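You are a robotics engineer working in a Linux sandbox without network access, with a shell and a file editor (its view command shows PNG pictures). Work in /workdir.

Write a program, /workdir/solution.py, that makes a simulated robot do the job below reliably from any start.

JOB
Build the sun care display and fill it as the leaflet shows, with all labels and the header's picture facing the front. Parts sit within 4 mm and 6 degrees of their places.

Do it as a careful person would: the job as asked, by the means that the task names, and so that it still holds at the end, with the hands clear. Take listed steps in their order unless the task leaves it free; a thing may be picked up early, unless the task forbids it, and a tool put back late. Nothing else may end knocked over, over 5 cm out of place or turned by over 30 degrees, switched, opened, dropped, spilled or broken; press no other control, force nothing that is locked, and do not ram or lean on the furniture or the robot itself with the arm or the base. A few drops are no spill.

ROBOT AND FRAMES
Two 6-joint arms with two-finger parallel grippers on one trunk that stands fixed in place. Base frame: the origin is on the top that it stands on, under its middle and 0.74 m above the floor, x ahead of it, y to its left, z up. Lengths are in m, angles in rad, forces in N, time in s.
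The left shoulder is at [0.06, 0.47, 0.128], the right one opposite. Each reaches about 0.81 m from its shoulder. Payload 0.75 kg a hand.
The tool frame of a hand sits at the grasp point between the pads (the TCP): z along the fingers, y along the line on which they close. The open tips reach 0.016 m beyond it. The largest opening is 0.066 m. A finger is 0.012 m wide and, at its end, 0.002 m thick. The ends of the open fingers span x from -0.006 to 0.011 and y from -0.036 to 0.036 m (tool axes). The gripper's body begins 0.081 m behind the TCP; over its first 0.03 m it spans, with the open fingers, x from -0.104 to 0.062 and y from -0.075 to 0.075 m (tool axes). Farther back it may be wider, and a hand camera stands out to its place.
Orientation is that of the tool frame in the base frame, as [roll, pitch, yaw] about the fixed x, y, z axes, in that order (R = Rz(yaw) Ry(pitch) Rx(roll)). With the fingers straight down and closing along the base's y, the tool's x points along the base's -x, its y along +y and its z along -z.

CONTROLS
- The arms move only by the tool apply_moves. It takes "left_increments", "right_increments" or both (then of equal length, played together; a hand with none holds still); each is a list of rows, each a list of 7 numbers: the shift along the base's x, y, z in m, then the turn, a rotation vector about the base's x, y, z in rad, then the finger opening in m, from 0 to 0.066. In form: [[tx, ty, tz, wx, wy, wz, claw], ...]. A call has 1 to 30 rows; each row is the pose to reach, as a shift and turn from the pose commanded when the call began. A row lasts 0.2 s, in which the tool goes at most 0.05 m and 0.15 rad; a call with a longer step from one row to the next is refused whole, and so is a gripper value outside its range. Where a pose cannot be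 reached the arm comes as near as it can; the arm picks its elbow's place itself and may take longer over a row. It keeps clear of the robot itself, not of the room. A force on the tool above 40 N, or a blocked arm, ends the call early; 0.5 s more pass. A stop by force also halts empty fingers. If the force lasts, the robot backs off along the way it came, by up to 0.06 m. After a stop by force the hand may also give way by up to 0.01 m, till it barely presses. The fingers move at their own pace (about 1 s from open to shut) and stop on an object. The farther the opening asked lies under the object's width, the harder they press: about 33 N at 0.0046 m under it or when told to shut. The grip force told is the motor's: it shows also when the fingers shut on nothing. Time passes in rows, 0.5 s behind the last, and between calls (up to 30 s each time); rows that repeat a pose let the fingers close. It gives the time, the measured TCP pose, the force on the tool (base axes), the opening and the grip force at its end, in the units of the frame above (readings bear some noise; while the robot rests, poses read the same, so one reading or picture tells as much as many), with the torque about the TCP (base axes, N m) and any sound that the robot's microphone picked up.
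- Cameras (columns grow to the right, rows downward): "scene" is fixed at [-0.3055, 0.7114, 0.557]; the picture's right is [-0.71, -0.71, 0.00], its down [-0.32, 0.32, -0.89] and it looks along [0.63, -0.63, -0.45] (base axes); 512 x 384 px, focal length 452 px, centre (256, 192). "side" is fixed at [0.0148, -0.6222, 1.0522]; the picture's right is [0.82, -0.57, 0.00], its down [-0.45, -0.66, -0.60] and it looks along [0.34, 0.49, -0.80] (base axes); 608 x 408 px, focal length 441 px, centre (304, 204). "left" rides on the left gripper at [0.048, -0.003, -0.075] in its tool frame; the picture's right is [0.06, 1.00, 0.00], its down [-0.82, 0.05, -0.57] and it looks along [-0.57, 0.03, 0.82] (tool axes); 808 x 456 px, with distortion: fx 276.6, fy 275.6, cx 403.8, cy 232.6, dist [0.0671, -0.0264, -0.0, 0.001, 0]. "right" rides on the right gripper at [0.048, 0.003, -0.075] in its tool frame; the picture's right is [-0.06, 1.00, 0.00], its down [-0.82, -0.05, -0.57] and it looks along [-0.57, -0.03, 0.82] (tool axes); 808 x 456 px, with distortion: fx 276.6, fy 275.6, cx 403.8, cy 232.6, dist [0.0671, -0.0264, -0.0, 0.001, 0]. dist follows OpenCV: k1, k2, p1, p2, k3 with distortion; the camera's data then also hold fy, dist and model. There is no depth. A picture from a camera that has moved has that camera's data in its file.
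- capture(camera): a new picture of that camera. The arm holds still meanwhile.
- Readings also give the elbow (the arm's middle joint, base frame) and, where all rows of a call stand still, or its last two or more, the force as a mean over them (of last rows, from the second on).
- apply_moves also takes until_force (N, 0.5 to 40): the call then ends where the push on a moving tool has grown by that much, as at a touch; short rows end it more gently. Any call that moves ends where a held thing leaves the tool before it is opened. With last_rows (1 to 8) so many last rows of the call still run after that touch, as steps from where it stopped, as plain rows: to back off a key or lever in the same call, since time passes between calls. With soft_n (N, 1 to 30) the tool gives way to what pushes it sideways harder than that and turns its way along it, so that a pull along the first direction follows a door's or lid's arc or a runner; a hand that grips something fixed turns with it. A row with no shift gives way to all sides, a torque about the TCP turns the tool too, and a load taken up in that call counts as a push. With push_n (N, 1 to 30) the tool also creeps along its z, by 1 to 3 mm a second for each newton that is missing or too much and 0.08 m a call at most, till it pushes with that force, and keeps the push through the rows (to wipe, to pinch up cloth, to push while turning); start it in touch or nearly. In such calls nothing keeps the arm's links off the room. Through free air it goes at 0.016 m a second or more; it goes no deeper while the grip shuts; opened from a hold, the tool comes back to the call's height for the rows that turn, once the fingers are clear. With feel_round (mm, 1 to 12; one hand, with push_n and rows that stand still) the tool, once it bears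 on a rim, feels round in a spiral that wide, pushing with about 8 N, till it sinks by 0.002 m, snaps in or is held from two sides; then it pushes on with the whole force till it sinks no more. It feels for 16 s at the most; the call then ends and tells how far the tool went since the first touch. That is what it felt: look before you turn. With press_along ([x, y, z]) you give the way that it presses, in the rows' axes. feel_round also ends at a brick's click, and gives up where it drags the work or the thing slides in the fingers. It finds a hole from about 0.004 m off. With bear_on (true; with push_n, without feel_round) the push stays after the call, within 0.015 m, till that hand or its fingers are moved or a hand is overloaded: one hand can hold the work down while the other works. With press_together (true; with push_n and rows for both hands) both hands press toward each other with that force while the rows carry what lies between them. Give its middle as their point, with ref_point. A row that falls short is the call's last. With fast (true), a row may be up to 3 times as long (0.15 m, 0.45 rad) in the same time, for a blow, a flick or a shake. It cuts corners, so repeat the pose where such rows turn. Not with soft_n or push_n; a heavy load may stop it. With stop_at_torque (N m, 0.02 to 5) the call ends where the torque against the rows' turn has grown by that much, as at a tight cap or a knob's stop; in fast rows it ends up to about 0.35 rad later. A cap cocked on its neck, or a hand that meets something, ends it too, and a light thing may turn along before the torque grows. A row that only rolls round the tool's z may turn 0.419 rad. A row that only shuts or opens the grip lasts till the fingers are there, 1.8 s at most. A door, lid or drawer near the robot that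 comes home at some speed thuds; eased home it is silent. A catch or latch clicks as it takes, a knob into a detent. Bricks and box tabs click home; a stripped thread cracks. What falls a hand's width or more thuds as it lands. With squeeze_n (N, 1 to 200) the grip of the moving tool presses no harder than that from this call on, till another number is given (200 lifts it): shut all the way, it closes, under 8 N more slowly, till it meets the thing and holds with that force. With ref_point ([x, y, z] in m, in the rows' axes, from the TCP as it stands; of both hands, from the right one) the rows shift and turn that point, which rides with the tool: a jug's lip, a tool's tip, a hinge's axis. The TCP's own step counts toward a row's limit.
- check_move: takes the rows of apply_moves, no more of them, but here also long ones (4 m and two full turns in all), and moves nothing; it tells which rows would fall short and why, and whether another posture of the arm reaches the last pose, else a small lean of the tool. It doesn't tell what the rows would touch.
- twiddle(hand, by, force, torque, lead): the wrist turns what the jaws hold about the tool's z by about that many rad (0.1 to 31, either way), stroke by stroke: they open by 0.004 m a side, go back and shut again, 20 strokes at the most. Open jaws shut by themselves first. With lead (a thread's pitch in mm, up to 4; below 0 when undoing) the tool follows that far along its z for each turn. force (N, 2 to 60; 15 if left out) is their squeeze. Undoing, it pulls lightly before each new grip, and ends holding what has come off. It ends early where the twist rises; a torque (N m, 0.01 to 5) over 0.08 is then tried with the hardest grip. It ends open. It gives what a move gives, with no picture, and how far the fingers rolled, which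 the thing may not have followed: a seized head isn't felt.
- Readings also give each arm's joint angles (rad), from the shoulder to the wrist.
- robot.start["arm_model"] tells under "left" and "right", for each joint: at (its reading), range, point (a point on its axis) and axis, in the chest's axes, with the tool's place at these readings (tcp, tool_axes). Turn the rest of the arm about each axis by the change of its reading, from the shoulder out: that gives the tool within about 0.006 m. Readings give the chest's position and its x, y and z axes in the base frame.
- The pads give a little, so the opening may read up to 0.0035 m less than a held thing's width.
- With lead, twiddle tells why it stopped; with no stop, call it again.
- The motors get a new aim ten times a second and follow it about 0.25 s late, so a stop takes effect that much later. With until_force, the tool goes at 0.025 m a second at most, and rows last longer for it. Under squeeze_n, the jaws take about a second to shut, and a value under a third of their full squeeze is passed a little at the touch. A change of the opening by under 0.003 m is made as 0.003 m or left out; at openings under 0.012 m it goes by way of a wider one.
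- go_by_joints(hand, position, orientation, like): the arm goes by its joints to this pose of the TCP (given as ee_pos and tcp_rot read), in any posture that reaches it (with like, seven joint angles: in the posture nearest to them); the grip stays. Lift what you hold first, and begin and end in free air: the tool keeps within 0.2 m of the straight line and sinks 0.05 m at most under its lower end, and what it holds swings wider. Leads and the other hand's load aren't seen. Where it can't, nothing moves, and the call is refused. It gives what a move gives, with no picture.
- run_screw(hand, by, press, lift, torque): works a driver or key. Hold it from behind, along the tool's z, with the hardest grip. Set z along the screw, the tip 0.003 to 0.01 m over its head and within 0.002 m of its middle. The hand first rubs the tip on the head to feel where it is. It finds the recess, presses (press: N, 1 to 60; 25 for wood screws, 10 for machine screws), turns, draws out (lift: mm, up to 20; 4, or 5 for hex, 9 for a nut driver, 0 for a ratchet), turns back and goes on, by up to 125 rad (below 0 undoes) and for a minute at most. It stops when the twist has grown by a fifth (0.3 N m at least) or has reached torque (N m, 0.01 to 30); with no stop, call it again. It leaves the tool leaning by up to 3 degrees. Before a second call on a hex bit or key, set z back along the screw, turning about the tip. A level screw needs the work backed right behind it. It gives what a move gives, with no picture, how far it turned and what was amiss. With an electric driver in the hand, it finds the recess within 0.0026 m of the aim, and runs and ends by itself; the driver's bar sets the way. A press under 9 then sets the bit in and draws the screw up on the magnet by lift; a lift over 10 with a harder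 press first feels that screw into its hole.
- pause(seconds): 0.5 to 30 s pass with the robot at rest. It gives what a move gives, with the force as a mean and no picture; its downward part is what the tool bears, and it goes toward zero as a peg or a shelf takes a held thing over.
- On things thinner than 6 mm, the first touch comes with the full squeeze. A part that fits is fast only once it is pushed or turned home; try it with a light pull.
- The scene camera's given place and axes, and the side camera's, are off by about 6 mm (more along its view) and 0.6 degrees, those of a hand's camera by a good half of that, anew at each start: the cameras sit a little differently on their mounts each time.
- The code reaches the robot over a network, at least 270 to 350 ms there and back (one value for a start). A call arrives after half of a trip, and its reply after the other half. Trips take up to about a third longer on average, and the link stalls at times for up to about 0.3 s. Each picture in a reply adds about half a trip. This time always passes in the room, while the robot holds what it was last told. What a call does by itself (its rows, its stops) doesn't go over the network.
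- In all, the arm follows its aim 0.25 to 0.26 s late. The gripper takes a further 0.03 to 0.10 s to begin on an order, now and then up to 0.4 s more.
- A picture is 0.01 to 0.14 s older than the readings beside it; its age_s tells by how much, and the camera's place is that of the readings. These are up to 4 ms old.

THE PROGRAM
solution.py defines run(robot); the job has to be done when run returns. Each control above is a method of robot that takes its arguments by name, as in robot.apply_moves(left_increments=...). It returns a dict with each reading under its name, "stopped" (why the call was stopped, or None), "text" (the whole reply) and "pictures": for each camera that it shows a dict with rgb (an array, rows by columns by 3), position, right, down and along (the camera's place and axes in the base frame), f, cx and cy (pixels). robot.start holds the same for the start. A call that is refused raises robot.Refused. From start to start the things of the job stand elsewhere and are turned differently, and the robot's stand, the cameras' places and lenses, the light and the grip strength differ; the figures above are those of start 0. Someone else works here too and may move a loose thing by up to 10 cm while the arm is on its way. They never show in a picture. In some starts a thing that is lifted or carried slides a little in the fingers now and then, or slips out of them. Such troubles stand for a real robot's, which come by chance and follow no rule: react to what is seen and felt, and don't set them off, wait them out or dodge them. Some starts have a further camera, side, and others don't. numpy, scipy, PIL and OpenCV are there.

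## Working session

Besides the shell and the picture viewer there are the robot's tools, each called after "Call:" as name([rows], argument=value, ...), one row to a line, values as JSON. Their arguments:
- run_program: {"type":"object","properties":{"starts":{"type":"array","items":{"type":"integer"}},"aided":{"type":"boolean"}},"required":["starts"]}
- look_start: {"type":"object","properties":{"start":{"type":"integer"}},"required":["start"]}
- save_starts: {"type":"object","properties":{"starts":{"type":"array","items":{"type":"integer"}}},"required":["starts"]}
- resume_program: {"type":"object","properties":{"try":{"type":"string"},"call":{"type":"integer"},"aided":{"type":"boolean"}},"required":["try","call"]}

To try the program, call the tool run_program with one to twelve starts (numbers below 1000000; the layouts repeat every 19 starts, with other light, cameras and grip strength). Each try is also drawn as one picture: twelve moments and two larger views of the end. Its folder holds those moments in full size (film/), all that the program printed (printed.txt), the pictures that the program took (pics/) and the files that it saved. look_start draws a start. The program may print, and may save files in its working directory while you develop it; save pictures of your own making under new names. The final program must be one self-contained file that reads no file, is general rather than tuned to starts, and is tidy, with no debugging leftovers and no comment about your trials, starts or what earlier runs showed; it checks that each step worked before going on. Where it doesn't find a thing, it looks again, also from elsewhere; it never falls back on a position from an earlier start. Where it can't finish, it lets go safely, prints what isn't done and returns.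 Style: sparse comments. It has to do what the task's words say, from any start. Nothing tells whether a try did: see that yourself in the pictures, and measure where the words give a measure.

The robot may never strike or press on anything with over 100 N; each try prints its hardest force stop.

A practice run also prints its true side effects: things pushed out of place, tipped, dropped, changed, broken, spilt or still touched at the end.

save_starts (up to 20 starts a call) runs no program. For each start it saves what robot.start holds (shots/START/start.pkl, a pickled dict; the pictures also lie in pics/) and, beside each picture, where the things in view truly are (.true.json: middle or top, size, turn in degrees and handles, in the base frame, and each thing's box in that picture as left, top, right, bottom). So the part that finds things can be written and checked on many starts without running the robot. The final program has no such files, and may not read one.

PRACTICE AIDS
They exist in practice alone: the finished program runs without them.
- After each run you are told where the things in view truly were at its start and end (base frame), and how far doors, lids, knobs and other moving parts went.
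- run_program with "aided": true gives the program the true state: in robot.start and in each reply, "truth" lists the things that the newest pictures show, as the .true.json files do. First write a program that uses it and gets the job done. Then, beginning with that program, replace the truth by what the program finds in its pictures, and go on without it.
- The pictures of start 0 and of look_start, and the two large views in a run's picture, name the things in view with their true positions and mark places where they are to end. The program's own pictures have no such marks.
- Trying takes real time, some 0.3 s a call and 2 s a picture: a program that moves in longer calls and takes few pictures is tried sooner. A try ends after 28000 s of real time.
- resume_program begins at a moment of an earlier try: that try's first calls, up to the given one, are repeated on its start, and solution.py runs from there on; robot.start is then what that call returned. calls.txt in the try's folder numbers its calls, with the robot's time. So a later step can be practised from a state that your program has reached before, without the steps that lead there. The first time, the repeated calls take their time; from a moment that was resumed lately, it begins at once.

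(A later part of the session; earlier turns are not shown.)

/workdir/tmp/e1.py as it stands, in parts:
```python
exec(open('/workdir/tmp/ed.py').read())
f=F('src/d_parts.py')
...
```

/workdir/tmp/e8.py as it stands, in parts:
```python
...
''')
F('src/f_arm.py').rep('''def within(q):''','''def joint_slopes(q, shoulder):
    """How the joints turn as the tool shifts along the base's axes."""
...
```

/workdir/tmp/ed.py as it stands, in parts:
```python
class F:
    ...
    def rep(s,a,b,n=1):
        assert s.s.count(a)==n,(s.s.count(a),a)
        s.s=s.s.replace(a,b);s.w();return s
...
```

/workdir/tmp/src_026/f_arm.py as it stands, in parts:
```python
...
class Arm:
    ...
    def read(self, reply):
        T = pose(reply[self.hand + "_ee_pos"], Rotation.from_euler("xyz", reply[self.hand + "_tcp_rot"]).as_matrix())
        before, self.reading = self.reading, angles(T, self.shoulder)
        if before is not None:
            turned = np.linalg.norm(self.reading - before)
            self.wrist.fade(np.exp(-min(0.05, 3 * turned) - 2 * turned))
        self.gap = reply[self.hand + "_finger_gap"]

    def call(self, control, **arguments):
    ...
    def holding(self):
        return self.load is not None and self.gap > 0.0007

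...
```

```bash
cd /workdir; p(){ echo == $1; awk -v a=$2 -v b=$3 '$1>=a && $1<=b' runs/027_start$1/log.txt | grep -v 'PARK\|plinth' | cut -c1-160; }; p 108 432 462; p 104 428 456
```

```text
== 108
 432 1135.5   #187R blue tube True n95 s0.81 u0.3 d[-0.1 -0.4 -0.1 -0.0 0.0 0.0]  
 433 1138.1   jaw R 0.0 -> 7.4 14.9N 
 434 1141.0   line R miss[0.2 0.6 -0.9] z 19.2 F[4 4 1]
 435 1141.0   #188R blue tube True n94 s0.84 u0.6 d[0.7 -0.6 1.2 -0.3 -0.4 0.3]  z 20.2
 435 1141.0  INSERT R blue tube 
 437 1156.1   go R [236 -29 154] q[1.19 0.41 1.25 -0.00 1.48 -0.38] miss[0.1 1.2 0.3]
 438 1156.1   #189R blue tube True n90 s0.78 u1.4 d[-0.2 0.5 0.6 0.3 -0.1 -0.1]  at[-1.2 1.2 14.8 0.4 -0.1 -0.2]
 439 1162.9   go L [187 140 262] q[-1.17 -0.34 1.90 -0.06 1.08 0.13] miss[-1.7 -1.7 2.5]
 440 1162.9   #190L blue tube True n78 s0.82 u1.9 d[1.6 0.1 1.2 -0.3 -0.7 -0.2]  at[-0.4 0.9 14.9 0.2 -0.5 -0.3]
 441 1166.9   go L [195 159 259] q[-1.09 -0.37 1.93 -0.13 1.11 0.28] miss[-1.2 -0.8 1.5]
 442 1166.9   #191L blue tube True n69 s0.82 u1.4 d[0.0 -0.8 -0.9 -0.3 -0.2 -0.1]  at[-0.3 0.2 14.3 -0.1 -0.6 -0.4]
 442 1166.9   ENTER R blue tube   [0 0]
 443 1170.1    line R miss[-0.7 0.7 -1.4] at[-0.7 -0.7 4.6 -0.4 0.1 0.1] F[1 5 -0]
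 444 1170.1    #192R blue tube True n98 s0.83 u3.1 d[-0.8 1.0 0.8 0.6 0.1 0.1]  at[-1.3 0.5 4.9 0.1 0.2 0.2]
 445 1170.1    #193L blue tube True n60 s0.82 u7.9 d[32.6 4.9 -0.3 2.4 -21.2 -0.5]  at[-0.8 -0.1 4.9 -0.1 -0.0 0.2]
 446 1174.7    press R miss[0.4 0.9 0.3] at[-0.9 0.4 -4.7 0.0 0.1 0.1] F[0 2 2]
 447 1174.7    #194L blue tube True n52 s0.79 u1.2 d[3.0 -0.3 -1.2 -0.2 -1.9 -0.1]  at[1.9 -0.0 -5.7 -0.2 -1.6 0.0]
 448 1177.7    press R miss[-0.6 0.8 2.2] at[-0.8 -0.6 -11.8 0.0 0.1 -0.1] F[5 10 2]
 449 1177.7    #195L blue tube True n48 s0.73 u0.7 d[1.7 1.3 -0.1 0.6 -0.8 -0.1]  at[0.9 0.6 -11.8 0.6 -0.7 -0.2]
 449 1177.7   LET_GO R blue tube
 450 1179.7    jaw R 19.4 -> 19.4 0.1N 
 451 1183.2    line R miss[-0.6 -0.1 -1.3]  F[4 8 2]
 452 1184.8    jaw R 66.0 -> 66.0 0.0N 
 453 1184.8   #196L blue tube True n53 s0.72 u0.5 d[0.6 -0.1 0.2 0.3 -0.2 -1.0]  
 454 1184.8   #197R blue tube True n95 s0.83 u2.3 d[-0.8 0.5 1.2 0.2 -0.5 -0.4]  
 454 1184.8 seated blue tube True [0.4 0.7 1.3 1.0 -1.1 -1.4] 
 454 1184.8 CHECKPOINT lip balm
 454 1184.8 INSTALL lip balm
 454 1184.8  INSPECT lip balm
 455 1192.1    go L [293 556 369] q[0.35 -0.35 1.45 0.00 1.90 0.00] miss[-0.3 0.2 0.2]
 456 1196.1   go R [239 -283 228] q[0.80 -0.37 1.95 0.01 1.50 -0.15] miss[-0.6 0.4 0.3]
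 457 1196.1   #198R lip balm True n82 s0.89 u0.1 d[0.0 0.4 0.1 0.1 -0.0 0.0]  
 457 1196.1   #198R lip balm True n89 s0.97 u0.3 d[-0.4 -0.7 -0.3 -0.0 0.0 -0.0]  
 457 1196.1  plan 2.8 L w24 spot[0 0 59] z[-0.37 -0.64 -0.67] 
 457 1196.1  PICK L lip balm 
 458 1201.8    go R [295 -555 369] q[-0.35 -0.35 1.45 0.00 1.90 0.00] miss[1.0 0.5 0.9]
 460 1210.5   go L [268 -192 114] q[-1.22 0.77 0.97 -0.27 0.59 0.36] miss[-0.0 -0.6 -2.6]
 461 1210.5   #199L lip balm True n65 s0.93 u1.1 d[-2.0 2.3 -0.0 0.1 0.1 0.0]  
 462 1213.9   line L miss[-0.5 -0.3 0.3]  F[1 -4 0]
== 104
 428 1043.6   #189R blue tube True n89 s0.82 u0.2 d[0.4 -0.1 0.2 -0.1 -0.0 0.1]  
 429 1047.5   line R miss[0.1 0.4 0.1]  F[3 -0 -0]
 430 1047.5   #190R blue tube True n93 s0.79 u1.3 d[0.1 -0.4 0.5 -0.2 0.0 -0.2]  
 431 1049.8   jaw R 0.0 -> 8.2 14.9N 
 432 1052.6   line R miss[-1.5 1.0 -1.5] z 18.5 F[-0 -0 -2]
 433 1052.6   #191R blue tube True n88 s0.85 u1.5 d[0.3 0.2 1.9 0.2 -0.2 -0.0]  z 20.0
 433 1052.6  INSERT R blue tube 
 435 1064.0   go R [287 -132 152] q[0.98 0.19 1.59 0.00 1.37 -0.59] miss[-1.1 -0.8 0.3]
 436 1064.0   #192R blue tube True n94 s0.89 u1.1 d[0.1 0.2 1.0 0.2 -0.1 -0.1]  at[0.5 -0.8 15.2 0.3 -0.2 -0.3]
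 437 1070.9   go L [211 61 206] q[-1.25 -0.18 2.05 0.13 0.47 -0.17] miss[0.9 0.8 0.1]
 438 1070.9   #193L blue tube True n86 s0.89 u6.7 d[0.6 0.8 -1.9 -0.2 -1.0 -0.0]  at[0.2 -0.4 13.9 0.2 -0.7 -0.3]
 439 1074.9   go L [203 39 255] q[-1.29 0.01 1.54 0.10 1.12 -0.22] miss[-0.1 -0.1 -0.5]
 440 1074.9   #194L blue tube True n87 s0.66 u2.4 d[12.7 6.9 5.4 3.9 -7.9 1.4]  at[-0.3 -0.7 14.0 0.1 -0.5 -0.3]
 440 1074.9   ENTER R blue tube   [0 0]
 441 1078.6    line R miss[-0.2 -0.1 -0.4] at[0.1 -0.2 5.6 -0.1 -0.1 -0.1] F[-1 1 -1]
 442 1078.6    #195R blue tube True n103 s0.87 u1.4 d[-0.1 0.1 1.0 0.1 -0.2 -0.0]  at[0.2 -0.3 6.2 0.0 -0.2 -0.1]
 443 1078.6    #196L blue tube True n88 s0.67 u0.3 d[-0.6 -0.7 1.4 -0.4 -1.0 -0.5]  at[-0.2 -0.2 6.3 0.0 -0.1 -0.1]
 444 1083.1    press R miss[0.7 -0.9 -0.3] at[0.9 0.7 -5.3 0.0 -0.1 0.0] F[1 1 2]
 445 1083.1    #197L blue tube True n78 s0.71 u0.3 d[3.6 0.6 -1.3 0.3 -2.0 2.1]  at[3.7 1.3 -6.6 0.4 -1.5 0.7]
 446 1086.4    press R miss[0.8 0.4 2.6] at[-0.4 0.8 -11.4 0.2 0.2 0.2] F[4 7 4]
 447 1086.4    #198L blue tube True n73 s0.72 u5.0 d[24.9 11.3 1.1 5.4 -13.4 2.3]  at[1.1 0.6 -11.4 -0.0 -0.6 0.4]
 447 1086.4   LET_GO R blue tube
 448 1088.7    jaw R 19.8 -> 19.9 0.1N 
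 449 1092.1    line R miss[0.6 0.0 -0.6]  F[5 6 2]
 450 1093.7    jaw R 66.0 -> 65.9 0.1N 
 451 1093.7   #199L blue tube True n89 s0.72 u0.2 d[0.3 0.3 -0.2 0.3 -0.4 0.3]  
 452 1093.7   #200R blue tube True n89 s0.76 u3.7 d[1.6 1.0 -0.1 0.6 -0.9 -0.5]  
 452 1093.7 seated blue tube True [2.6 1.7 0.2 0.8 -1.7 0.3] 
 452 1093.7 CHECKPOINT lip balm
 452 1093.7 INSTALL lip balm
 452 1093.7  INSPECT lip balm
 453 1101.0    go L [293 554 368] q[0.35 -0.35 1.45 0.00 1.90 0.00] miss[-0.6 -0.8 -0.8]
 454 1105.9   go R [493 -423 169] q[0.06 0.17 1.57 0.12 1.25 -0.66] miss[-1.8 -0.4 0.5]
 455 1105.9   #201R lip balm True n82 s0.91 u0.3 d[-0.5 -0.0 -0.3 0.1 0.1 -0.0]  
 455 1105.9   #201R lip balm None   
 455 1105.9  plan 1.1 R w24 spot[0 0 59] z[0.18 0.10 -0.98] 
 455 1105.9  PICK R lip balm 
 456 1110.4   go R [506 -402 125] q[0.16 0.21 1.65 -0.01 1.07 0.06] miss[0.3 -0.3 -1.0]
```

```bash
cd /workdir; python3 - <<'E'
exec(open('/workdir/tmp/ed.py').read())
f=F('src/f_arm.py')
f.rep('''        self.gap = reply[self.hand + "_finger_gap"]
''','''        self.gap, self.pressing = reply[self.hand + "_finger_gap"], reply[self.hand + "_grip_force"] > 3
''')
f.rep('return self.load is not None and self.gap > 0.0007','return self.load is not None and self.gap > 0.0007 and self.pressing')
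E
grep -n 'pressing' src/*.py; sed -n '1,260p' src/h_eyes.py
```

```text
src/f_arm.py:97:        self.gap, self.pressing = reply[self.hand + "_finger_gap"], reply[self.hand + "_grip_force"] > 3
src/f_arm.py:122:        return self.load is not None and self.gap > 0.0007 and self.pressing
# ---------------------------------------------------------------- finding things

ON_TABLE = spread([3, 3, 0.15], [0.08, 0.08, 4])
BUMPED = spread([2, 2, 0], [0, 0, 2])
IN_SLOT = spread([0.8, 0.8, 0.4], [1.5, 0.6, 1.0])
SWAY = spread(0, [0.6, 0, 0])
SPIN = spread(0, [0, 0, 1.5])
PATIENCE = 60  # looks for lost things in one step of the job
PARK = np.array([-0.35, -0.35, 1.45, 0, 1.9, 0])
# waist angle toward the middle, distance from the shoulder, heading and lean
SURVEY = {"left": [(62, 0.40, 35, 12), (68, 0.36, 95, 5), (45, 0.42, 5, 10), (50, 0.20, 60, 0), (25, 0.17, 5, 0),
                   (55, 0.33, -45, 0)],
          "right": [(62, 0.40, 35, 12), (68, 0.36, 95, 5), (45, 0.44, 20, 10), (50, 0.20, 60, 0), (66, 0.24, 135, 0),
                    (15, 0.34, 0, 0), (10, 0.17, 10, 0), (-15, 0.30, 50, 0)]}


class Thing(Frame):
    """faced: its front is known. fallen: its ends may be swapped. missed: it did not show where it should.

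    tried: from where its label was looked for. failed: the arms and grips that did not work on it.
    lost: where it left the fingers.
    """

    def __init__(self, belief, kind):
        super().__init__(belief)
        self.kind, self.home, self.lost, self.depth = kind, None, None, 0.0
        self.known, self.faced, self.fallen, self.missed = False, True, False, False
        self.tried, self.failed = [], []

    @property
    def middle(self):
        return apply(self.T, self.kind.shape.middle)

    @property
    def standing(self):
        return lean_of(self.T) < 0.3

    @property
    def held(self):
        return isinstance(self.parent, JointErrors)

    @property
    def oriented(self):
        return self.faced and (self.kind.ink is None or self.belief.doubt(self.parent, self)[5, 5] < (2 * DEG) ** 2)

    def swap(self, R):
        return pose(self.kind.shape.middle, R) @ pose(-self.kind.shape.middle)

    def turn_by(self, R):
        """Swaps sides or ends that look alike."""
        A = adjoint(inv(self.swap(R)))
        self.put(self.parent, self.local @ self.swap(R), A @ self.belief.doubt(self.parent, self) @ A.T)

    def wish(self, eyes):
        """How good places are for reading which way the thing faces."""
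        kind, back = self.kind, inv(self.T)
        ways = unit(apply(back, eyes) - kind.shape.middle)
        if self.faced:
            return 4 * np.minimum(-ways[:, 1], 0.7) * (kind.ink is not None)
        fresh = np.minimum(1, 1.3 - ways[:, 1] * kind.round)
        for eye in self.tried:
            fresh = np.minimum(fresh, (1 - unit(ways[:, :2]) @ unit(apply(back, eye)[:2])) / 1.3)
        square = 3 * np.minimum(np.hypot(*ways[:, :2].T), 0.8) if kind.round else 4 * np.minimum(np.abs(ways[:, 1]), 0.75)
        return 5 * fresh + square


class Cell:
    """The arms, the things on the table, and the means to see them."""

    def __init__(self, robot):
        self.belief, self.things = Belief(), []
        self.arms = self.left, self.right = [Arm(robot, hand, self.belief) for hand in SIDE]
        self.left.other, self.right.other = self.right, self.left
        self.rng, self.patience = np.random.default_rng(0), PATIENCE
        self.plinth, *self.scenery = map(self.add, (PLINTH, LEAFLET, BALL))
        for arm in self.arms:
            arm.sample = arm.view(robot.start["pictures"][arm.hand])

    def add(self, kind):
        self.things.append(Thing(self.belief, kind))
        return self.things[-1]

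    def bodies(self, without=(), arm=None, moved=None):
        """Everything solid as (pose, solids); with an arm given, the other arm too."""
        bodies = [((moved or {}).get(t, t.T), t.kind.shape.solids) for t in self.things if t.known and t not in without]
        bodies += [(np.eye(4), FIXED)] + [(pose(a.shoulder * [1, 1, 0]), FEET) for a in self.arms]
        return bodies + (arm_bodies(arm.other) if arm else [])

    def blockers(self, camera, bodies):
        back = inv(camera)
        return [(back @ T, solids) for T, solids in bodies]

    # ---- moving about

    def go(self, arm, q, needed=True):
        if q is None:
            raise Trouble("a pose is out of reach")
        balls, up = hand_balls(arm.gap), None
        if arm.load:
            hull = apply(arm.load.local, arm.load.kind.hull)
            balls, up = np.vstack([balls, np.c_[hull, np.full(len(hull), MM)]]), arm.load.local[:3, 2]
        route = Room(arm, self.bodies([arm.load], arm)).route(q, balls, up)
        if route is None:
            if needed:
                raise Trouble("there is no clear way")
            return False
        stopped = arm.follow(route[0][1:], route[1][1:] * (0.75 if arm.load else 1.0))
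        if stopped:
            raise Trouble("the arm stopped: " + stopped)
        return True

    def park(self, arm):
        q = PARK * [-arm.side, 1, 1, 1, 1, 1]
        if np.abs(arm.q - q).max() > 0.1:
            self.go(arm, q)

    def viewpoint(self, arm, thing, base=None, keys=None, avoid=()):
        """The joint angles from which a picture tells most about a thing's key points, relative to a base."""
        shape, T, mount = thing.kind.shape, thing.T, arm.camera.local
        if keys is None:
            keys = shape.corners * ([0, 0, 1] if thing.kind.round else 1)
        centre, size = apply(T, (keys.min(0) + keys.max(0)) / 2), np.linalg.norm(np.ptp(keys, axis=0))
        n = 2500
        heading, lean, aim = (self.rng.uniform(a, b, n) * DEG for a, b in ((0, 360), (0, 62), (12, 36)))
        R = Rotation.from_euler("yz", np.c_[np.pi - lean, heading]).as_matrix()
        ray = R[:, :, 2] * np.cos(aim)[:, None] - R[:, :, 0] * np.sin(aim)[:, None]
        tools = np.tile(np.eye(4), (n, 1, 1))
        tools[:, :3, :3] = R
        tools[:, :3, 3] = centre - ray * (0.11 + 0.2 * size + 0.25 * self.rng.random((n, 1)) ** 2) - R @ mount[:3, 3]
        q = angles(tools, arm.shoulder)
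        q = q[within(q)]
        if not len(q):
            return None
        gap, low, tools = Room(arm, [*self.bodies((), arm), *avoid]).clearance(q, hand_balls(OPEN))
        eyes = (tools @ mount)[:, :3, 3]
        merit = -0.12 * np.abs(q - arm.q).sum(1) - 5 * np.maximum(TRAVEL - low, 0) - 20 * np.maximum(0.04 - gap, 0)
        merit += thing.wish(eyes)
        rough = merit - np.log(np.linalg.norm(eyes - centre, axis=1)) + self.rng.normal(0, 0.5, len(q))
        order = [k for k in np.argsort(-rough) if gap[k] > 0.022 and low[k] > 0.04][:36]
        doubt = self.belief.doubt(base, thing) + spread(0.3, 0.2)
        lever = np.vstack([np.c_[np.eye(3), np.cross(p, np.eye(3))] * [[1], [1], [0.6]] for p in keys])
        watched = [(t, self.bodies([t], arm)) for t in (thing, base) if t]
        best = None, -np.inf
        for k in order:
            camera, infos = tools[k] @ mount, [0.0, 0.0]
            for j, (t, bodies) in enumerate(watched):
                X = inv(camera) @ t.T
                index, _, normals, _ = arm.sample.trace(t.kind.shape, X, self.blockers(camera, bodies))
                if len(index) < 35:
                    break
                J = arm.sample.slopes(t.kind.shape.points[index], X, normals) @ adjoint(inv(t.T) @ T)
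                infos[j] = J.T @ J * min(1.0, 40 / len(J)) * 2
            if np.ndim(infos[0]):
                shake = np.linalg.inv(np.linalg.inv(spread(0.8, 0.2)) + infos[1])
                info = np.linalg.solve(np.eye(6) + infos[0] @ shake, infos[0])
                left = np.linalg.solve(np.eye(6) + doubt @ info, doubt)
                value = merit[k] - np.log(np.trace(lever @ left @ lever.T))
                if value > best[1]:
                    best = q[k], value
        return best[0]

    def look(self, arm, *things):
        """Takes a picture and follows the things in it. Returns it, and what became of each."""
        view = arm.look()
        if arm.load is None and arm.gap > OPEN - 0.003:
            arm.sample = view
        return view, [self.track(view, thing) for thing in things]

    # ---- reading pictures

    def fit(self, view, kind, X, doubt, blockers, beyond_doubt=0.85):
        """A trustworthy fit, False if the thing is not there, None if the picture cannot tell."""
        if len(view.trace(kind.shape, X, blockers)[0]) < 30:
            return None
        fit = view.find(kind.shape, X, doubt, blockers)
        if not fit or fit.count < 20 or fit.surprise > 18 or fit.share < (0.5 if kind in (SUPPORT, STAND) else 0.6):
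            return False
        for colour, points in list(kind.paint.items())[:int(fit.share < beyond_doubt)]:
            points = apply(fit.X, points)
            shown, right = view.coloured(colour, points[view.sees(points, blockers)], faintly=True)
            edge_on = kind is HEADER and unit(inv(fit.X)[:3, 3] - kind.shape.middle)[1] > -0.3
            if shown.sum() > 3 and right.sum() < 0.4 * shown.sum() and not edge_on:
                return False
        return fit

    def fit_at(self, view, kind, T, doubt):
        """The same for a pose on the table, in a picture that may be older."""
        camera, shake, A = view.arm.camera_at(view.reading), spread(10, 2.5), adjoint(inv(T) @ self.plinth.T)
        if self.plinth.known:
            shake = A @ self.belief.doubt(view.arm.camera, self.plinth) @ A.T
        return self.fit(view, kind, inv(camera) @ T, doubt + 2 * shake, self.blockers(camera, self.bodies()))

    def track(self, view, thing, worst=None):
        """Takes in what the newest picture tells of a thing. Returns whether it shows, or None if it cannot.

        If it fits badly, it is also looked for as far off as it may be at worst.
        """
        camera = view.arm.camera
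        if thing.depth:
            thing.loosen(SWAY * (thing.kind is HEADER))
            worst = 4 * IN_SLOT
        X, doubt = self.belief.relate(camera, thing)[0], 2 * self.belief.doubt(camera, thing) + spread(0.3, 0.15)
        blockers = self.blockers(camera.T, self.bodies([thing], view.arm))
        fit = self.fit(view, thing.kind, X, doubt, blockers, 0.68)
        if fit is None:
            return None
        if worst is not None and (not fit or fit.share < 0.7):
            other = self.fit(view, thing.kind, X, doubt + 2 * worst, blockers, 0.75)
            if other and other.count >= 45 and (not fit or other.merit > fit.merit + 0.1):
                thing.loosen(worst)
                fit = other
        thing.missed = not fit
        if fit:
            self.belief.see(view.arm, thing, fit)
            if thing.kind.ink is not None:
                self.read_label(view, thing, fit.X, blockers)
            elif not thing.faced and not thing.held:
                self.read_patch(view, thing, fit.X, blockers)
        return bool(fit)

    def read_patch(self, view, thing, X, blockers):
        """Tells a thing's front from its back, and after a fall its top from its foot."""
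        kind, image, found = thing.kind, view.balanced(), []
        thing.tried.append(apply(thing.T, inv(X)[:3, 3]))
        for end in [ry(0), ry(np.pi)][:1 + (thing.fallen and kind in (CARTON, BALM))]:
            eye = unit(inv(X @ thing.swap(end))[:3, 3] - kind.shape.middle)
            side = rz(np.arctan2(eye[0], -eye[1]) if kind.round else np.pi * (eye[1] > 0))
            patches = [apply(X @ thing.swap(end @ side), points * MM) for points in kind.patch[:2]]
            shown = [view.sees(points, blockers, MM) for points in patches]
            if (eye @ side)[1] < -0.5 and min(map(np.mean, shown)) > 0.7:
                colours = [view.sample(view.project(points[ok]), image).mean(0) + 1e-3 for points, ok in zip(patches, shown)]
                mark, plain = (1.001 - colour.min() / colour.max() for colour in colours)
                found += [end @ side @ rz(np.pi * k) for k, (a, b) in enumerate(kind.patch[2:]) if a < mark / plain < b]
        if len(found) == 1:
            thing.turn_by(found[0])
            thing.faced, thing.fallen = True, False

    def read_label(self, view, thing, X, blockers):
        """Finds how a bottle is turned from its lettering."""
        around, z = np.meshgrid(np.arange(360) * DEG, np.arange(56, 31, -1.0))
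        normals = np.stack([np.sin(around), -np.cos(around), 0 * z], -1)
        points, eye = (normals * 16.9 + UP * z[..., None]) * MM, inv(X)[:3, 3]
        shown = view.sees(apply(X, points.reshape(-1, 3)), blockers, MM).reshape(z.shape).all(0)
        weight = np.clip(((unit(eye - points) * normals).sum(2)[12] - 0.25) * 2.5, 0, 1) * shown
        grey = view.sample(view.project(apply(X, points)), view.smooth())[..., :2].mean(2)
        ink = 1 - grey / (grey[[0, 1, -1]].mean(0) + 1)
        ink = np.array([ink[a:b].mean(0) for a, b in ((3, 7), (7, 12), (14, 18), (18, 23))])
        model = np.array([np.interp(np.arange(-54, 55), np.arange(-42, 43, 2), line, 0, 0) for line in thing.kind.ink])
        window = (np.arange(360)[:, None] + np.arange(-54, 55)) % 360
        w, seen = weight[window][:, None], ink[:, window].transpose(1, 0, 2)
        total = 4 * w.sum(2, keepdims=True) + 1e-9
        seen, model = (v - (v * w).sum((1, 2), keepdims=True) / total for v in (seen, model[None]))
        power = (w * model ** 2).sum((1, 2))
        agree = (w * seen * model).sum((1, 2))
        match = agree / np.sqrt(power * (w * seen ** 2).sum((1, 2)) + 1e-9)
        cover = weight[window][:, 20:-20].mean(1)
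        match[(cover < 0.15) | (agree < 0.012 * power)] = 0
        k = match.argmax()
        thing.tried.append(apply(thing.T, eye))
        turned = wrap(k * DEG)
```

```bash
cd /workdir; sed -n '260,500p' src/h_eyes.py; grep -n grip_force dev/dry.py
```

```text
        turned = wrap(k * DEG)
        news = not thing.faced or abs(turned) > 20 * DEG
        if match[k] > 0.72 + 0.03 * news and cover[k] > 0.28 + 0.07 * news and not (news and thing.held):
            if news:
                thing.turn_by(rz(turned))
                thing.loosen(spread(0, [0, 0, 20]))
            self.belief.assume(view.arm.camera, thing, X @ pose(R=rz(turned)), spread(50, [50, 50, 1 / cover[k]]))
            thing.faced = True

    def relief(self):
        """A function that tells how high the known things stand at given points."""
        top, cell = np.zeros((500, 700), np.float32), 0.003
        blocks = [apply(T, s.corners) for T, solids in self.bodies(self.scenery) for s in solids]
        for corners in sorted(blocks, key=lambda c: c[:, 2].max()):
            outline = np.round(corners[:, 1::-1] / cell + [350, 150]).astype(np.int32)
            cv2.fillConvexPoly(top, cv2.convexHull(outline), float(corners[:, 2].max()))
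        return lambda p: top[tuple(np.clip(np.round(p[..., k] / cell).astype(int) + o, 0, top.shape[k] - 1)
                                   for k, o in enumerate((150, 350)))]

    def likeness(self, kind, T, eyes):
        """How well poses explain a kind's colours in the pictures, or its edges if it is as pale as the table."""
        total = 0
        for view, back in eyes:
            X, value = back @ T, 0
            facing = (X[:, :3, 1] * unit(X[:, :3, 3])).sum(1)
            for colour, points in kind.paint.items():
                shown, right = view.coloured(colour, apply_all(X, points))
                value = value + (right.mean(1) - 0.5 * shown.mean(1)) / len(kind.paint)
            if kind is SUPPORT:
                a, b = (view.project(apply_all(X, points)) for points in kind.rim)
                value = (view.ridge(a, b - a).mean(1) - 0.15) * np.minimum(1.5 * np.abs(facing), 1)
                value = value * shown.mean(1) - (shown & ~right).mean(1)
            else:
                around = [view.coloured(c, apply_all(X, kind.halo))[1] for c in kind.paint if c in (kind.colour, "pale")]
                value -= 0.6 * np.mean(around, axis=2).min(0)
            if kind in (HEADER, LEAFLET):
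                value *= facing > 0
            total = total + np.maximum(value, -0.15)
        return total

    def seeds(self, kind, rests, eyes, near, height):
        """Rows of x, y, yaw, two tilts and a rest from which to start a search."""
        def tilts(n):
            return self.rng.normal(0, 0.25, (n, 2)) * (self.rng.random((n, 1)) < 0.4) * (near is not None)

        if kind is SUPPORT:
            n = 120000
            spots = near[:2] + self.rng.normal(size=(n, 2)) * self.rng.uniform(0.03, 0.11, (n, 1))
            return np.c_[spots, self.rng.uniform(-np.pi, np.pi, n), tilts(n), self.rng.choice([0, 1, 1, 2], n)]
        seeds, grid = [np.zeros((0, 6))], lattice(np.arange(-0.08, 0.8, 0.008), np.arange(-0.75, 0.72, 0.008), [0])
        grid[:, 2] = height(grid)
        for k, rest in enumerate(rests):
            n = 4000 if kind is SHELF and near is not None and k == 0 else 900
            for anchor in apply(rest, self.rng.permutation(kind.paint[kind.colour])[:3]):
                lift = anchor[2] - min(apply(rest, kind.hull)[:, 2].min(), 0)
                votes = [view.coloured(kind.colour, apply(back, grid + UP * lift)) for view, back in eyes]
                votes = np.maximum(sum(1.3 * right - 0.3 * shown for shown, right in votes), 0) ** 2
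                if votes.any():
                    spots, yaw = grid[self.rng.choice(len(grid), n, p=votes / votes.sum())], self.rng.uniform(-np.pi, np.pi, n)
                    spots -= Rotation.from_rotvec(yaw[:, None] * UP).apply(anchor)
                    seeds.append(np.c_[spots[:, :2], yaw, tilts(n), np.full(n, k)])
        return np.vstack(seeds)

    def guesses(self, kind, views, near=None):
        """The poses that best explain the pictures, with their scores.

        A thing that was lost near a point may lie on its side or on other things; else it stands on the table.
        """
        eyes = [(view, inv(view.arm.camera_at(view.reading))) for view in views]
        fallen = near is not None
        # Things of a like colour are left out, but not every time, since it may lie on one of them.
        alike = not fallen or len(views) < 4 or self.rng.random() < 0.5
        masked = [t for t in self.things if alike and look_alike(kind, t.kind) or fallen and t.kind is HEADER]
        for view, back in eyes:
            view.cover([apply(back @ t.T, t.kind.shape.corners) for t in masked if t.known])
        rests, height = (kind.rests, self.relief()) if fallen else (kind.rests[:1], lambda p: 0)
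        core, rind = (kind.hull + grow * unit(kind.hull - kind.shape.middle) for grow in (-0.004, 0.007))
        room = Room(self.right, self.bodies())

        def poses(x):
            R = Rotation.from_euler("zxy", x[:, 2:5]).as_matrix()
            T = np.tile(np.eye(4), (len(x), 1, 1))
            T[:, :3, :3], T[:, :2, 3] = R, x[:, :2]
            T = T @ rests[x[:, 5].astype(int)]
            if not fallen:
                return T, 0
            points = apply_all(T, kind.hull)
            drop = (points[..., 2] - height(apply_all(T, core))).min(1)
            gaps = points[..., 2] - drop[:, None] - np.maximum(*(height(apply_all(T, layer)) for layer in (core, rind)))
            # At rest, it bears on something on every side of its middle.
            sides = (points - (T @ np.r_[kind.shape.middle, 1])[:, None, :3]) @ ellipse(1, 1, 0, n=8).T > -0.008
            T[:, 2, 3] -= drop
            return T, np.where(sides, gaps[..., None], 1).min(1).max(1)

        def score(x):
            T, hover = poses(x)
            middles = (T @ np.r_[kind.shape.middle, 1])[:, :3]
            value = self.likeness(kind, T, eyes) - 0.1 * np.hypot(*x[:, 3:5].T) - 9 * (room.gaps(middles, 0) < 0)
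            if fallen:
                value -= np.maximum(np.linalg.norm(middles - near, axis=1) - 0.3, 0) + 20 * np.maximum(hover - 0.003, 0)
            return np.c_[value, middles]

        x, value = self.seeds(kind, rests, eyes, near, height), []
        for size in (1, 0.8, 0.6, 0.35, 0.2, 0) if len(x) else ():
            scores, best = np.vstack([score(part) for part in np.array_split(x, 1 + len(x) // 4000)]), []
            left = np.argsort(-scores[:, 0])
            while len(left) and len(best) < (24 if fallen else 8):
                k = left[0]
                best.append(k)
                turned = np.abs(wrap((x[left, 2] - x[k, 2]) * (1 if x[k, 5] else kind.turns * (not kind.round))))
                apart = np.linalg.norm(scores[left, 1:] - scores[k, 1:], axis=1) > 0.03
                left = left[apart | (x[left, 5] != x[k, 5]) | (turned > 0.5)]
            value, x = scores[best, 0], x[best]
            if size:
                step = self.rng.normal(size=(80 * len(x), 6)) * size * [0.014, 0.014, 0.25, 0.25, 0.25, 0]
                step[:, 3:5] *= fallen & (self.rng.random((len(step), 1)) < 0.4)
                x = np.vstack([x, np.repeat(x, 80, 0) + step])
        for view in views:
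            view.cover([])
        return [(v, poses(row[None])[0][0]) for v, row in zip(value, x) if v > 0.12]

    def search(self, thing, views, near=None):
        """Looks for a thing anywhere in these pictures. If it stays unknown, it is left at the best guess."""
        kind, thing.known, best = thing.kind, False, (0, None, False)
        cameras, guesses = [view.arm.camera_at(view.reading) for view in views], self.guesses(kind, views, near)
        if kind is SHELF and near is not None:
            guesses += [(value, T @ thing.swap(rx(np.pi))) for value, T in guesses[:8]]
        for value, T in guesses[:5] if near is None else guesses:
            stands, A, fits = lean_of(T) < 0.03, adjoint(pose(R=T[:3, :3].T)), []
            doubt = A @ (spread([6, 6, 1], [0.4, 0.4, 8]) if stands else spread([6, 6, 4], 9)) @ A.T
            doubt += spread(0, [2 * (kind is HEADER), 0, 0])
            for k in np.argsort([np.linalg.norm(camera[:3, 3] - T[:3, 3]) for camera in cameras]):
                fit = self.fit_at(views[k], kind, T, doubt)
                if fit is not None:
                    fits.append((fit.merit, fit.share, cameras[k] @ fit.X) if fit else (0, 0, T))
                if len(fits) == 3:
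                    break
            merits, shares, places = zip(*fits, (0, 0, T))
            enough = max(len(fits) * (kind is SUPPORT), 2)
            sure = max(merits) > 0 if near is None else max(shares) > 0.74 and np.count_nonzero(shares) >= enough
            value += 3 * sum(merits)
            if kind is SHELF and T[2, 2] < 0.5:
                # Its plain underside fits its top as well.
                sure, value = sure and sorted(shares)[-2] > 0.93, 0.8 * value
            if (sure or kind is BALL) and value > best[0]:
                found = places[np.argmax(merits)]
                best = value, upright(found, T[2, 3]) if stands else found, stands
        _, T, stands = best
        if T is None:
            if guesses:
                thing.put(None, guesses[0][1], ON_TABLE)
            return False
        thing.put(None, T, ON_TABLE + spread(0, [2 * (kind is HEADER), 0, 0]) if stands else spread(3, 5))
        thing.known, thing.missed, thing.tried, thing.depth = True, False, [], 0.0
        thing.fallen |= not thing.standing
        thing.faced = kind.ink is None and (kind.patch is None or kind is BALM and not thing.fallen)
        return True

    # ---- getting to know the table

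    def survey_pose(self, arm, waist, reach, heading, lean):
        spot = arm.shoulder * [1, 1, 0] + rz(-arm.side * waist * DEG) @ X_AXIS * reach + UP * 0.31
        return arm.solve(pose(spot, pointing(-arm.side * heading * DEG, lean * DEG)))

    def survey(self, arm, stations):
        """Pictures from high up; the plinth in them shows how far off the arm's readings are."""
        views = []
        for station in stations:
            q = self.survey_pose(arm, *station)
            if q is not None:
                self.go(arm, q)
                views.append(self.look(arm)[0])
                if not self.plinth.known and self.search(self.plinth, views[-1:]):
                    self.plinth.loosen(spread([20, 20, 0], [0, 0, 4]))
                if self.plinth.known:
                    self.track(views[-1], self.plinth)
        return views

    def calibrate(self, arm):
        """Finds the camera's seat from the fingertips."""
        for _ in range(3):
            view = View(arm.robot.capture(camera=arm.hand)["pictures"][arm.hand], arm.lens.x)
            X, doubt = self.belief.relate(arm.camera, arm.wrist)[0], self.belief.doubt(arm.camera, arm.wrist)
            fit = view.find(finger_edges(arm.gap), X, doubt)
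            if fit and fit.share > 0.6:
                self.belief.see(arm, arm.wrist, fit)
                return
            self.go(arm, self.survey_pose(arm, 20, 0.3, self.rng.uniform(0, 60), 0))
        raise Trouble("the fingertips do not show")

    def watch(self, view, thing):
        """Follows the loose things around a thing, so that it shows if one was moved."""
        for other in self.things:
            if other.known and other.parent is None and other not in (thing, thing.parent, *self.scenery):
                if np.linalg.norm(other.middle - thing.middle) < 0.27:
                    other.loosen(BUMPED / 16)
                    self.track(view, other)

    def relocate(self, thing):
        """Finds a thing that is not where it was, from near its last place and then from farther off."""
        near, views, thing.known = (thing.middle if thing.lost is None else thing.lost) * [1, 1, 0], [], False
        arm = self.left if near[1] > 0 else self.right
        heading = self.rng.uniform(-np.pi, np.pi)
        for attempt in range(min(14, self.patience)):
            self.patience -= 1
            arm = arm.other if attempt in (6, 10) else arm
            self.park(arm.other)
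            room, heading = Room(arm, self.bodies((), arm)), heading + 2.2
            focus = near + self.rng.normal(0, 0.012 * attempt, 3) if attempt % 3 == 2 else thing.middle
            for k in range(300):
                way, out = rz(heading + self.rng.normal(0, 0.01 * k)) @ X_AXIS, self.rng.uniform(0.03, 0.14 + 0.001 * k)
                spot = focus * [1, 1, 0] - way * out + UP * self.rng.uniform(0.19, 0.31)
                q = arm.solve(pose(spot, pointing(np.arctan2(way[1], way[0]), self.rng.uniform(0, 3 * out))))
                if q is not None and room.clearance(q, hand_balls(OPEN))[0][0] > 0.04:
                    if self.go(arm, q, needed=False):
                        views.append(self.look(arm)[0])
                        self.watch(views[-1], thing)
                        for other in self.things:
                            other.known &= not (other.missed and other.parent is None and len(other.kind.grips))
                    break
            if len(views) >= 3 and self.search(thing, views[-5:], near if len(thing.kind.grips) else None):
                return
        raise Trouble(f"the {thing.kind.name} is nowhere to be seen")
```

```bash
cd /workdir; grep -n finger_gap dev/*.py | cut -c1-220; cat src/i_plan.py
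```

```text
dev/dry.py:12:            if h+'_increments' in k and k[h+'_increments'][-1][6]==0: m[h+'_finger_gap']=s.width
dev/fake.py:16:                s.m[h+'_ee_pos']=s.m[h+'_ee_pos']+r[-1,:3];s.m[h+'_tcp_rot']=(R[-1]*Rot.from_euler('xyz',s.m[h+'_tcp_rot'])).as_euler('xyz');s.m[h+'_finger_gap']=r[-1,6];s.t+=len(r)*.2+.9
dev/joints.py:15:                    out.append(dict(i=i+1,h=h,a0=angles(cmd[h],sh[h]),aims=angles(Ts,sh[h]),q0=rd(m0,h),q=rd(m,h),F=m[h+'_contact_force'],gap=m[h+'_finger_gap'],sh=sh[h],t0=m0['t'],t=m['t']));cmd[h]=Ts[-
dev/lib.py:66:    arm.reading=angles(pose(m[h+'_ee_pos'],Rotation.from_euler('xyz',m[h+'_tcp_rot']).as_matrix()),arm.shoulder);arm.gap=m[h+'_finger_gap']
dev/x0.py:10:        s.p=np.array(robot.start[h+'_ee_pos']);s.R=Rot.from_euler('xyz',robot.start[h+'_tcp_rot']);s.g=robot.start[h+'_finger_gap']


# ---------------------------------------------------------------- choosing grips

BACK = 0.06
HOVER = 0.014
SLACK = 0.007
DRAG = 0.05
TIP = np.array([0.004, 0.0, 0.016])
WAYS = np.array([(1, 1), (-1, 1), (1, -1), (-1, -1)])


class NoGrip(Trouble):
    """A thing cannot be taken where it is."""


class Seat:
    """Where a thing belongs: on which other, in what pose, and how deep it goes in."""

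    def __init__(self, thing, parent, place, depth, yaw=0.0):
        self.thing, self.parent, self.depth = thing, parent, depth * MM
        self.local = pose(np.array(place) * MM, rz(yaw * DEG))
        n = thing.kind.turns or 24
        self.variants = np.array([self.local @ pose(R=rz(2 * np.pi * k / n)) for k in range(n)])

    def error(self):
        """The thing's offset from the nearest pose that counts as right."""
        now = inv(self.parent.T) @ self.thing.T
        if self.thing.kind.turns == 0:
            return offset(self.local @ pose(R=rz(yaw_of(now))), now)
        return min((offset(local, now) for local in self.variants), key=lambda x: abs(x[5]))

    def receive(self, thing):
        """Notes that a thing is in. If it fits either way round, its frame takes the seat's way."""
        thing.hang_on(self.parent)
        thing.depth = self.depth
        if thing.kind.turns == 2 and thing.local[:3, 0] @ self.local[:3, 0] < 0:
            thing.turn_by(rz(np.pi))

    def filled(self):
        thing, x = self.thing, self.error()
        return (thing.parent is self.parent and thing.known and thing.faced and not thing.missed
                and (np.abs(x) < [3.5, 3.5, 2.5, 4, 4, 4] * UNITS).all())


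def entry(kind, way, depth, tip=1, lead=1):
    """A thing's pose over the mouth of its hole: tipped one way, held back against it, its lowest corner at a depth."""
    pitch, roll = way * tip * kind.tilt * DEG
    R = ry(pitch) @ rx(-roll)
    return pose(np.r_[-way * lead * kind.lead * MM, -depth - (kind.sole @ R[2]).min()], R)


def backed_off(tools, distance):
    out = np.array(tools)
    out[..., :3, 3] += unit(0.5 * UP - out[..., :3, 2]) * distance
    return out


def prices(arm, kind, places, grips, depth=0.0, room=None, entering=False):
    """How awkward each grip is for an arm at each of a thing's poses; infinite if it does not work.

    Without a room, only the reach counts.
    """
    shape, tools = (len(places), len(grips)), (places[:, None] @ grips["pose"]).reshape(-1, 4, 4)
    own = (kind.shape.distance(apply_all(grips["pose"], BODY[:, :3])) - BODY[:, 3]).min(1)
    own, widths, costs = (np.tile(v, len(places)) for v in (own, grips["width"], grips["cost"]))
    lifted = [pose(UP * h) @ tools for h in (depth / 2 + 0.007, depth + HOVER + 0.006)]
    backed = [backed_off(tools, BACK * share) for share in (0.3, 0.6, 1)]
    stages, strain = eased(np.stack([tools, *lifted, *backed], 1), arm.shoulder)
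    q, strain = angles(stages, arm.shoulder), strain / np.radians([3.5, 6, 10, 9, 12, 16])
    ok = within(q).all(1) & (np.ptp(q, axis=1).max(1) < 1) & (own > 0.003) & (strain < 1).all(1)
    q = np.nan_to_num(q)
    tight = np.maximum(1 - np.minimum(q - LOW, HIGH - q).min(1) / [0.05, 0.15, 0.35, 0.2, 0.15, 0.1], 0)
    price = np.where(ok, costs / 2 + (tight ** 2).sum(1) + 3 * (strain ** 2).sum(1) + 0.2 * q[:, 0, 3] ** 2, np.inf)
    if entering:
        tipped = [places[:, None] @ pose(UP * depth) @ entry(kind, way, -0.006, 1.3) @ grips["pose"] for way in WAYS]
        price += np.array([9, 4, 1.5, 0.6, 0])[within(angles(np.array(tipped), arm.shoulder)).sum(0).ravel()]
    for width in np.unique(widths[ok]) if room else ():
        rows = np.flatnonzero(ok & (widths == width))
        balls = hand_balls(min(width + 2 * SLACK, OPEN))
        for part in np.array_split(rows, 1 + len(rows) // 300):
            gap, low = (v.reshape(len(part), -1).min(1) for v in room.clearance(q[part].reshape(-1, 6), balls)[:2])
            gap = np.min([gap, own[part], room.clearance(q[part, -1], hand_balls(OPEN))[0]], axis=0)
            crowding = 4 * np.maximum(1 - gap / 0.016, 0) ** 2 + 10 * (gap < 0.003)
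            price[part] += np.where((gap > 0) & (low > 0), crowding, np.inf)
    return price.reshape(shape)


def cheapest(grips, price, most):
    index = np.argsort(price)[:min(np.isfinite(price).sum(), most)]
    return grips[index], price[index]


class Planner(Cell):
    """Plans are tuples of a price, an arm, a grip, a seat (None for the table) and the pose in it."""

    def __init__(self, robot):
        super().__init__(robot)
        add, plinth, self.table = self.add, self.plinth, None
        self.holder, self.stand, self.header, self.topper, self.shelf = map(add, (HOLDER, STAND, HEADER, TOPPER, SHELF))
        self.supports = add(SUPPORT), add(SUPPORT)
        for support, x in zip(self.supports, (-90, -30)):
            support.home = Seat(support, self.holder, (x, 0, 8), 14, 90)
        self.topper.home = Seat(self.topper, self.holder, (65, 0, 14), 8)
        self.header.home = Seat(self.header, self.stand, (0, 0, 6), 16)
        # The leaflet's steps, in its order.
        self.seats = [Seat(support, plinth, (x, 28, 12), 14, 90) for support, x in zip(self.supports, (118, -118))]
        self.seats += [Seat(self.shelf, plinth, (0, 28, 66), 17), Seat(self.header, plinth, (0, 70, 6.4), 19.6),
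                       Seat(self.topper, self.header, (0, 0, 178.2), 26.8)]
        self.seats += [Seat(add(kind), self.shelf, (x, 0, 4), 10) for kind, x in ((GREEN, -72), (CARTON, 0), (WHITE, 72))]
        self.seats += [Seat(add(kind), plinth, (x, -44, 14), 12) for kind, x in zip(TUBES, (-62, 0, 62))]
        self.seats += [Seat(add(BALM), plinth, (x, -44, 14), 12) for x in (-122, 122)]

    def rooms(self, thing, moved=None):
        return {arm: Room(arm, self.bodies([thing], moved=moved)) for arm in self.arms}

    def foresee(self, seat):
        """The poses that will have changed by the time that a seat's turn has come."""
        moved = {}
        for s in self.seats[:self.seats.index(seat)]:
            if s.thing.parent is not s.parent:
                moved[s.thing] = moved.get(s.parent, s.parent.T) @ s.local
        return moved

    def takes(self, thing, rooms):
        """For each arm the best grips for taking a thing as it stands, with their prices."""
        kind, takes = thing.kind, {}
        for arm in self.arms:
            price = prices(arm, kind, thing.T[None], kind.grips, thing.depth, rooms[arm])[0]
            for who, grip in thing.failed:
                price[(kind.grips == grip) & (who is arm)] += 1.5
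            takes[arm] = cheapest(kind.grips, price, 200 if kind.turns else 40)
        return takes

    def straight_in(self, seat, takes, rooms, extra=0.0):
        """The best plan for bringing a thing into a seat in one go."""
        best, places = (np.inf,), seat.parent.T @ seat.variants
        for arm, (grips, price) in takes.items():
            if len(grips):
                total = extra + price + prices(arm, seat.thing.kind, places, grips, seat.depth, rooms[arm], True)
                v, g = np.unravel_index(total.argmin(), total.shape)
                if total[v, g] < best[0]:
                    best = total[v, g], arm, grips[g], seat, seat.variants[v]
        return best

    def by_way_of_table(self, seat, takes, rooms, lying=False):
        """The best plan for setting a thing on a free spot, from which it can be taken anew when its turn has come."""
        thing, kind, moved = seat.thing, seat.thing.kind, self.foresee(seat)
        later, goals = self.rooms(thing, moved), moved.get(seat.parent, seat.parent.T) @ seat.variants[:2]
        rolls = [pose(R=rz(a * DEG)) for a in range(0, 360, 15 if kind.round else 180)]
        rests = [rest @ roll for rest in kind.lying for roll in rolls] if lying else kind.rests[:1]
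        rest = max(rests, key=lambda rest: rest[2, :3] @ thing.T[2, :3])
        rest = pose(-UP * apply(rest, kind.hull)[:, 2].min()) @ rest
        rises = rest[2, :3] @ kind.grips["pose"][:, :3, :3]
        usable = kind.grips[(rises[:, 2] < -0.3) & (np.abs(rises[:, 1]) < 0.14) & (kind.grips["pose"][:, 2, 2] < -0.3)]
        ends = {arm: prices(arm, kind, goals, usable, seat.depth, later[arm], True).min(0) for arm in self.arms}
        ends = {arm: cheapest(usable, np.minimum(price, 9) if lying else price, 16) for arm, price in ends.items()}
        spots = lattice(np.arange(0.13, 0.56, 0.03), np.arange(-0.6, 0.5, 0.03), np.arange(12) * np.pi / 6)
        spots = spots[self.table.distance(spots * [1, 1, 0]) < -0.015]
        places = np.array([pose([x, y, 0], rz(yaw)) @ rest for x, y, yaw in spots])
        gap = rooms[self.right].gaps(apply_all(places, thinned(kind.hull, 0.025)), 0).min(1)
        places, crowd = places[gap > 0.02], 2 * (1 - gap[gap > 0.02] / Room.REACH) ** 2
        for arm in self.arms if not thing.faced else ():
            crowd += 30 * np.maximum(0.33 - np.hypot(*(places[:, :2, 3] - arm.shoulder[:2]).T), 0)
        for now, then in (({}, {}), (rooms, later)):
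            first, second = ({arm: price[:24] + prices(arm, kind, places, grips[:24], 0.0, room.get(arm))
                              for arm, (grips, price) in leg.items() if len(grips) * len(places)}
                             for leg, room in ((takes, now), (ends, then)))
            if not first:
                return (np.inf,)
            total = crowd + np.hstack(list(first.values())).min(1)
            total += np.hstack([*second.values(), np.full((len(total), 1), 12)]).min(1)
            keep = np.argsort(total + (0 if now else self.rng.random(len(total))))[:60]
            places, crowd = places[keep], crowd[keep]
        arm = min(first, key=lambda a: first[a][keep[0]].min())
        return total[keep[0]] + 2, arm, takes[arm][0][first[arm][keep[0]].argmin()], None, places[0]

    def plan(self, seat, aside=False, takes=None):
        """What to do next for a seat; aside, only where to keep its thing for the time being."""
        thing, rooms = seat.thing, self.rooms(seat.thing)
        takes = takes or self.takes(thing, rooms)
        plans = [self.straight_in(seat, takes, rooms) if thing.faced and not aside else (np.inf,)]
        if plans[0][0] > 6 and thing.kind in (SUPPORT, HEADER):
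            stops = [thing.home] * (thing.parent is not thing.home.parent)
            stops += [self.seats[1]] * (seat is self.seats[0] and thing.parent is not self.plinth)
            plans += [self.straight_in(stop, takes, rooms, 4) for stop in stops]
        elif plans[0][0] > 6:
            plans.append(self.by_way_of_table(seat, takes, rooms))
        if min(plan[0] for plan in plans) > 20 and not thing.standing and len(thing.kind.lying):
            price, *plan = self.by_way_of_table(seat, takes, rooms, lying=True)
            plans.append((price + 4, *plan))
        best = min(plans, key=lambda plan: plan[0])
        if not np.isfinite(best[0]):
            raise NoGrip(f"there is no grip for the {thing.kind.name}")
        return best

    def plan_drag(self, thing):
        """An arm, a shift into the open and the tool's pose for drawing a thing there with the shut fingertips."""
        kind, rooms, ways = thing.kind, self.rooms(thing), ellipse(DRAG, DRAG, 0, n=24)
        hull = apply(thing.T, kind.hull)
        hull[:, 2] = np.maximum(hull[:, 2], thing.middle[2])
        gaps = np.array([rooms[self.left].gaps(hull + share * ways[:, None], 0).min(1) for share in (0, 0.25, 0.5, 1)])
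        ends = thing.middle + ways
        reach = np.min([np.abs(np.hypot(*(ends - arm.shoulder)[:, :2].T) - 0.35) for arm in self.arms], axis=0)
        merit = gaps[3] + 4 * np.minimum(gaps.min(0) - min(gaps[0, 0], 0.005), 0) - 0.3 * np.maximum(reach, 0.08)
        roll, lean, heading = self.rng.random((3, 800)) * [[360], [50], [360]] * DEG
        R = Rotation.from_euler("zyz", np.c_[roll, np.pi - lean, heading]).as_matrix()
        for way in ways[np.argsort(-merit)[:10]]:
            column = thing.middle - 0.15 * way + UP * np.arange(0, 0.08, 0.0005)[:, None]
            top = column[np.argmax(kind.shape.distance(apply(inv(thing.T), column)) > 0)]
            tools = np.array([pose(top, r) for r in R]) @ pose(-TIP)
            stages = np.stack([pose(by) @ tools for by in (0.04 * UP, 0 * UP, way / 2, way, way + 0.04 * UP)], 1)
            found = []
            for arm in self.arms:
                q = angles(stages, arm.shoulder)
                for k in np.flatnonzero(within(q).all(1) & (np.ptp(q, axis=1).max(1) < 1))[:150]:
                    gap = rooms[arm].clearance(q[k], hand_balls(0))[0].min()
                    if gap > 0.003 and rooms[arm].clearance(q[k, 0], hand_balls(0.02))[0][0] > 0.008:
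                        found.append((min(gap, 0.02) - 0.01 * lean[k], arm, way, tools[k]))
            if found:
                return max(found, key=lambda f: f[0])[1:]
        raise Trouble(f"the {kind.name} is out of reach")

    def gets_shut_in(self, seat):
        """Whether the display will be in the way of taking a thing."""
        options = (self.takes(seat.thing, self.rooms(seat.thing, moved)) for moved in (None, self.foresee(seat)))
        now, then = (min(price.min(initial=99) for _, price in takes.values()) for takes in options)
        return then > now + 2.5
```

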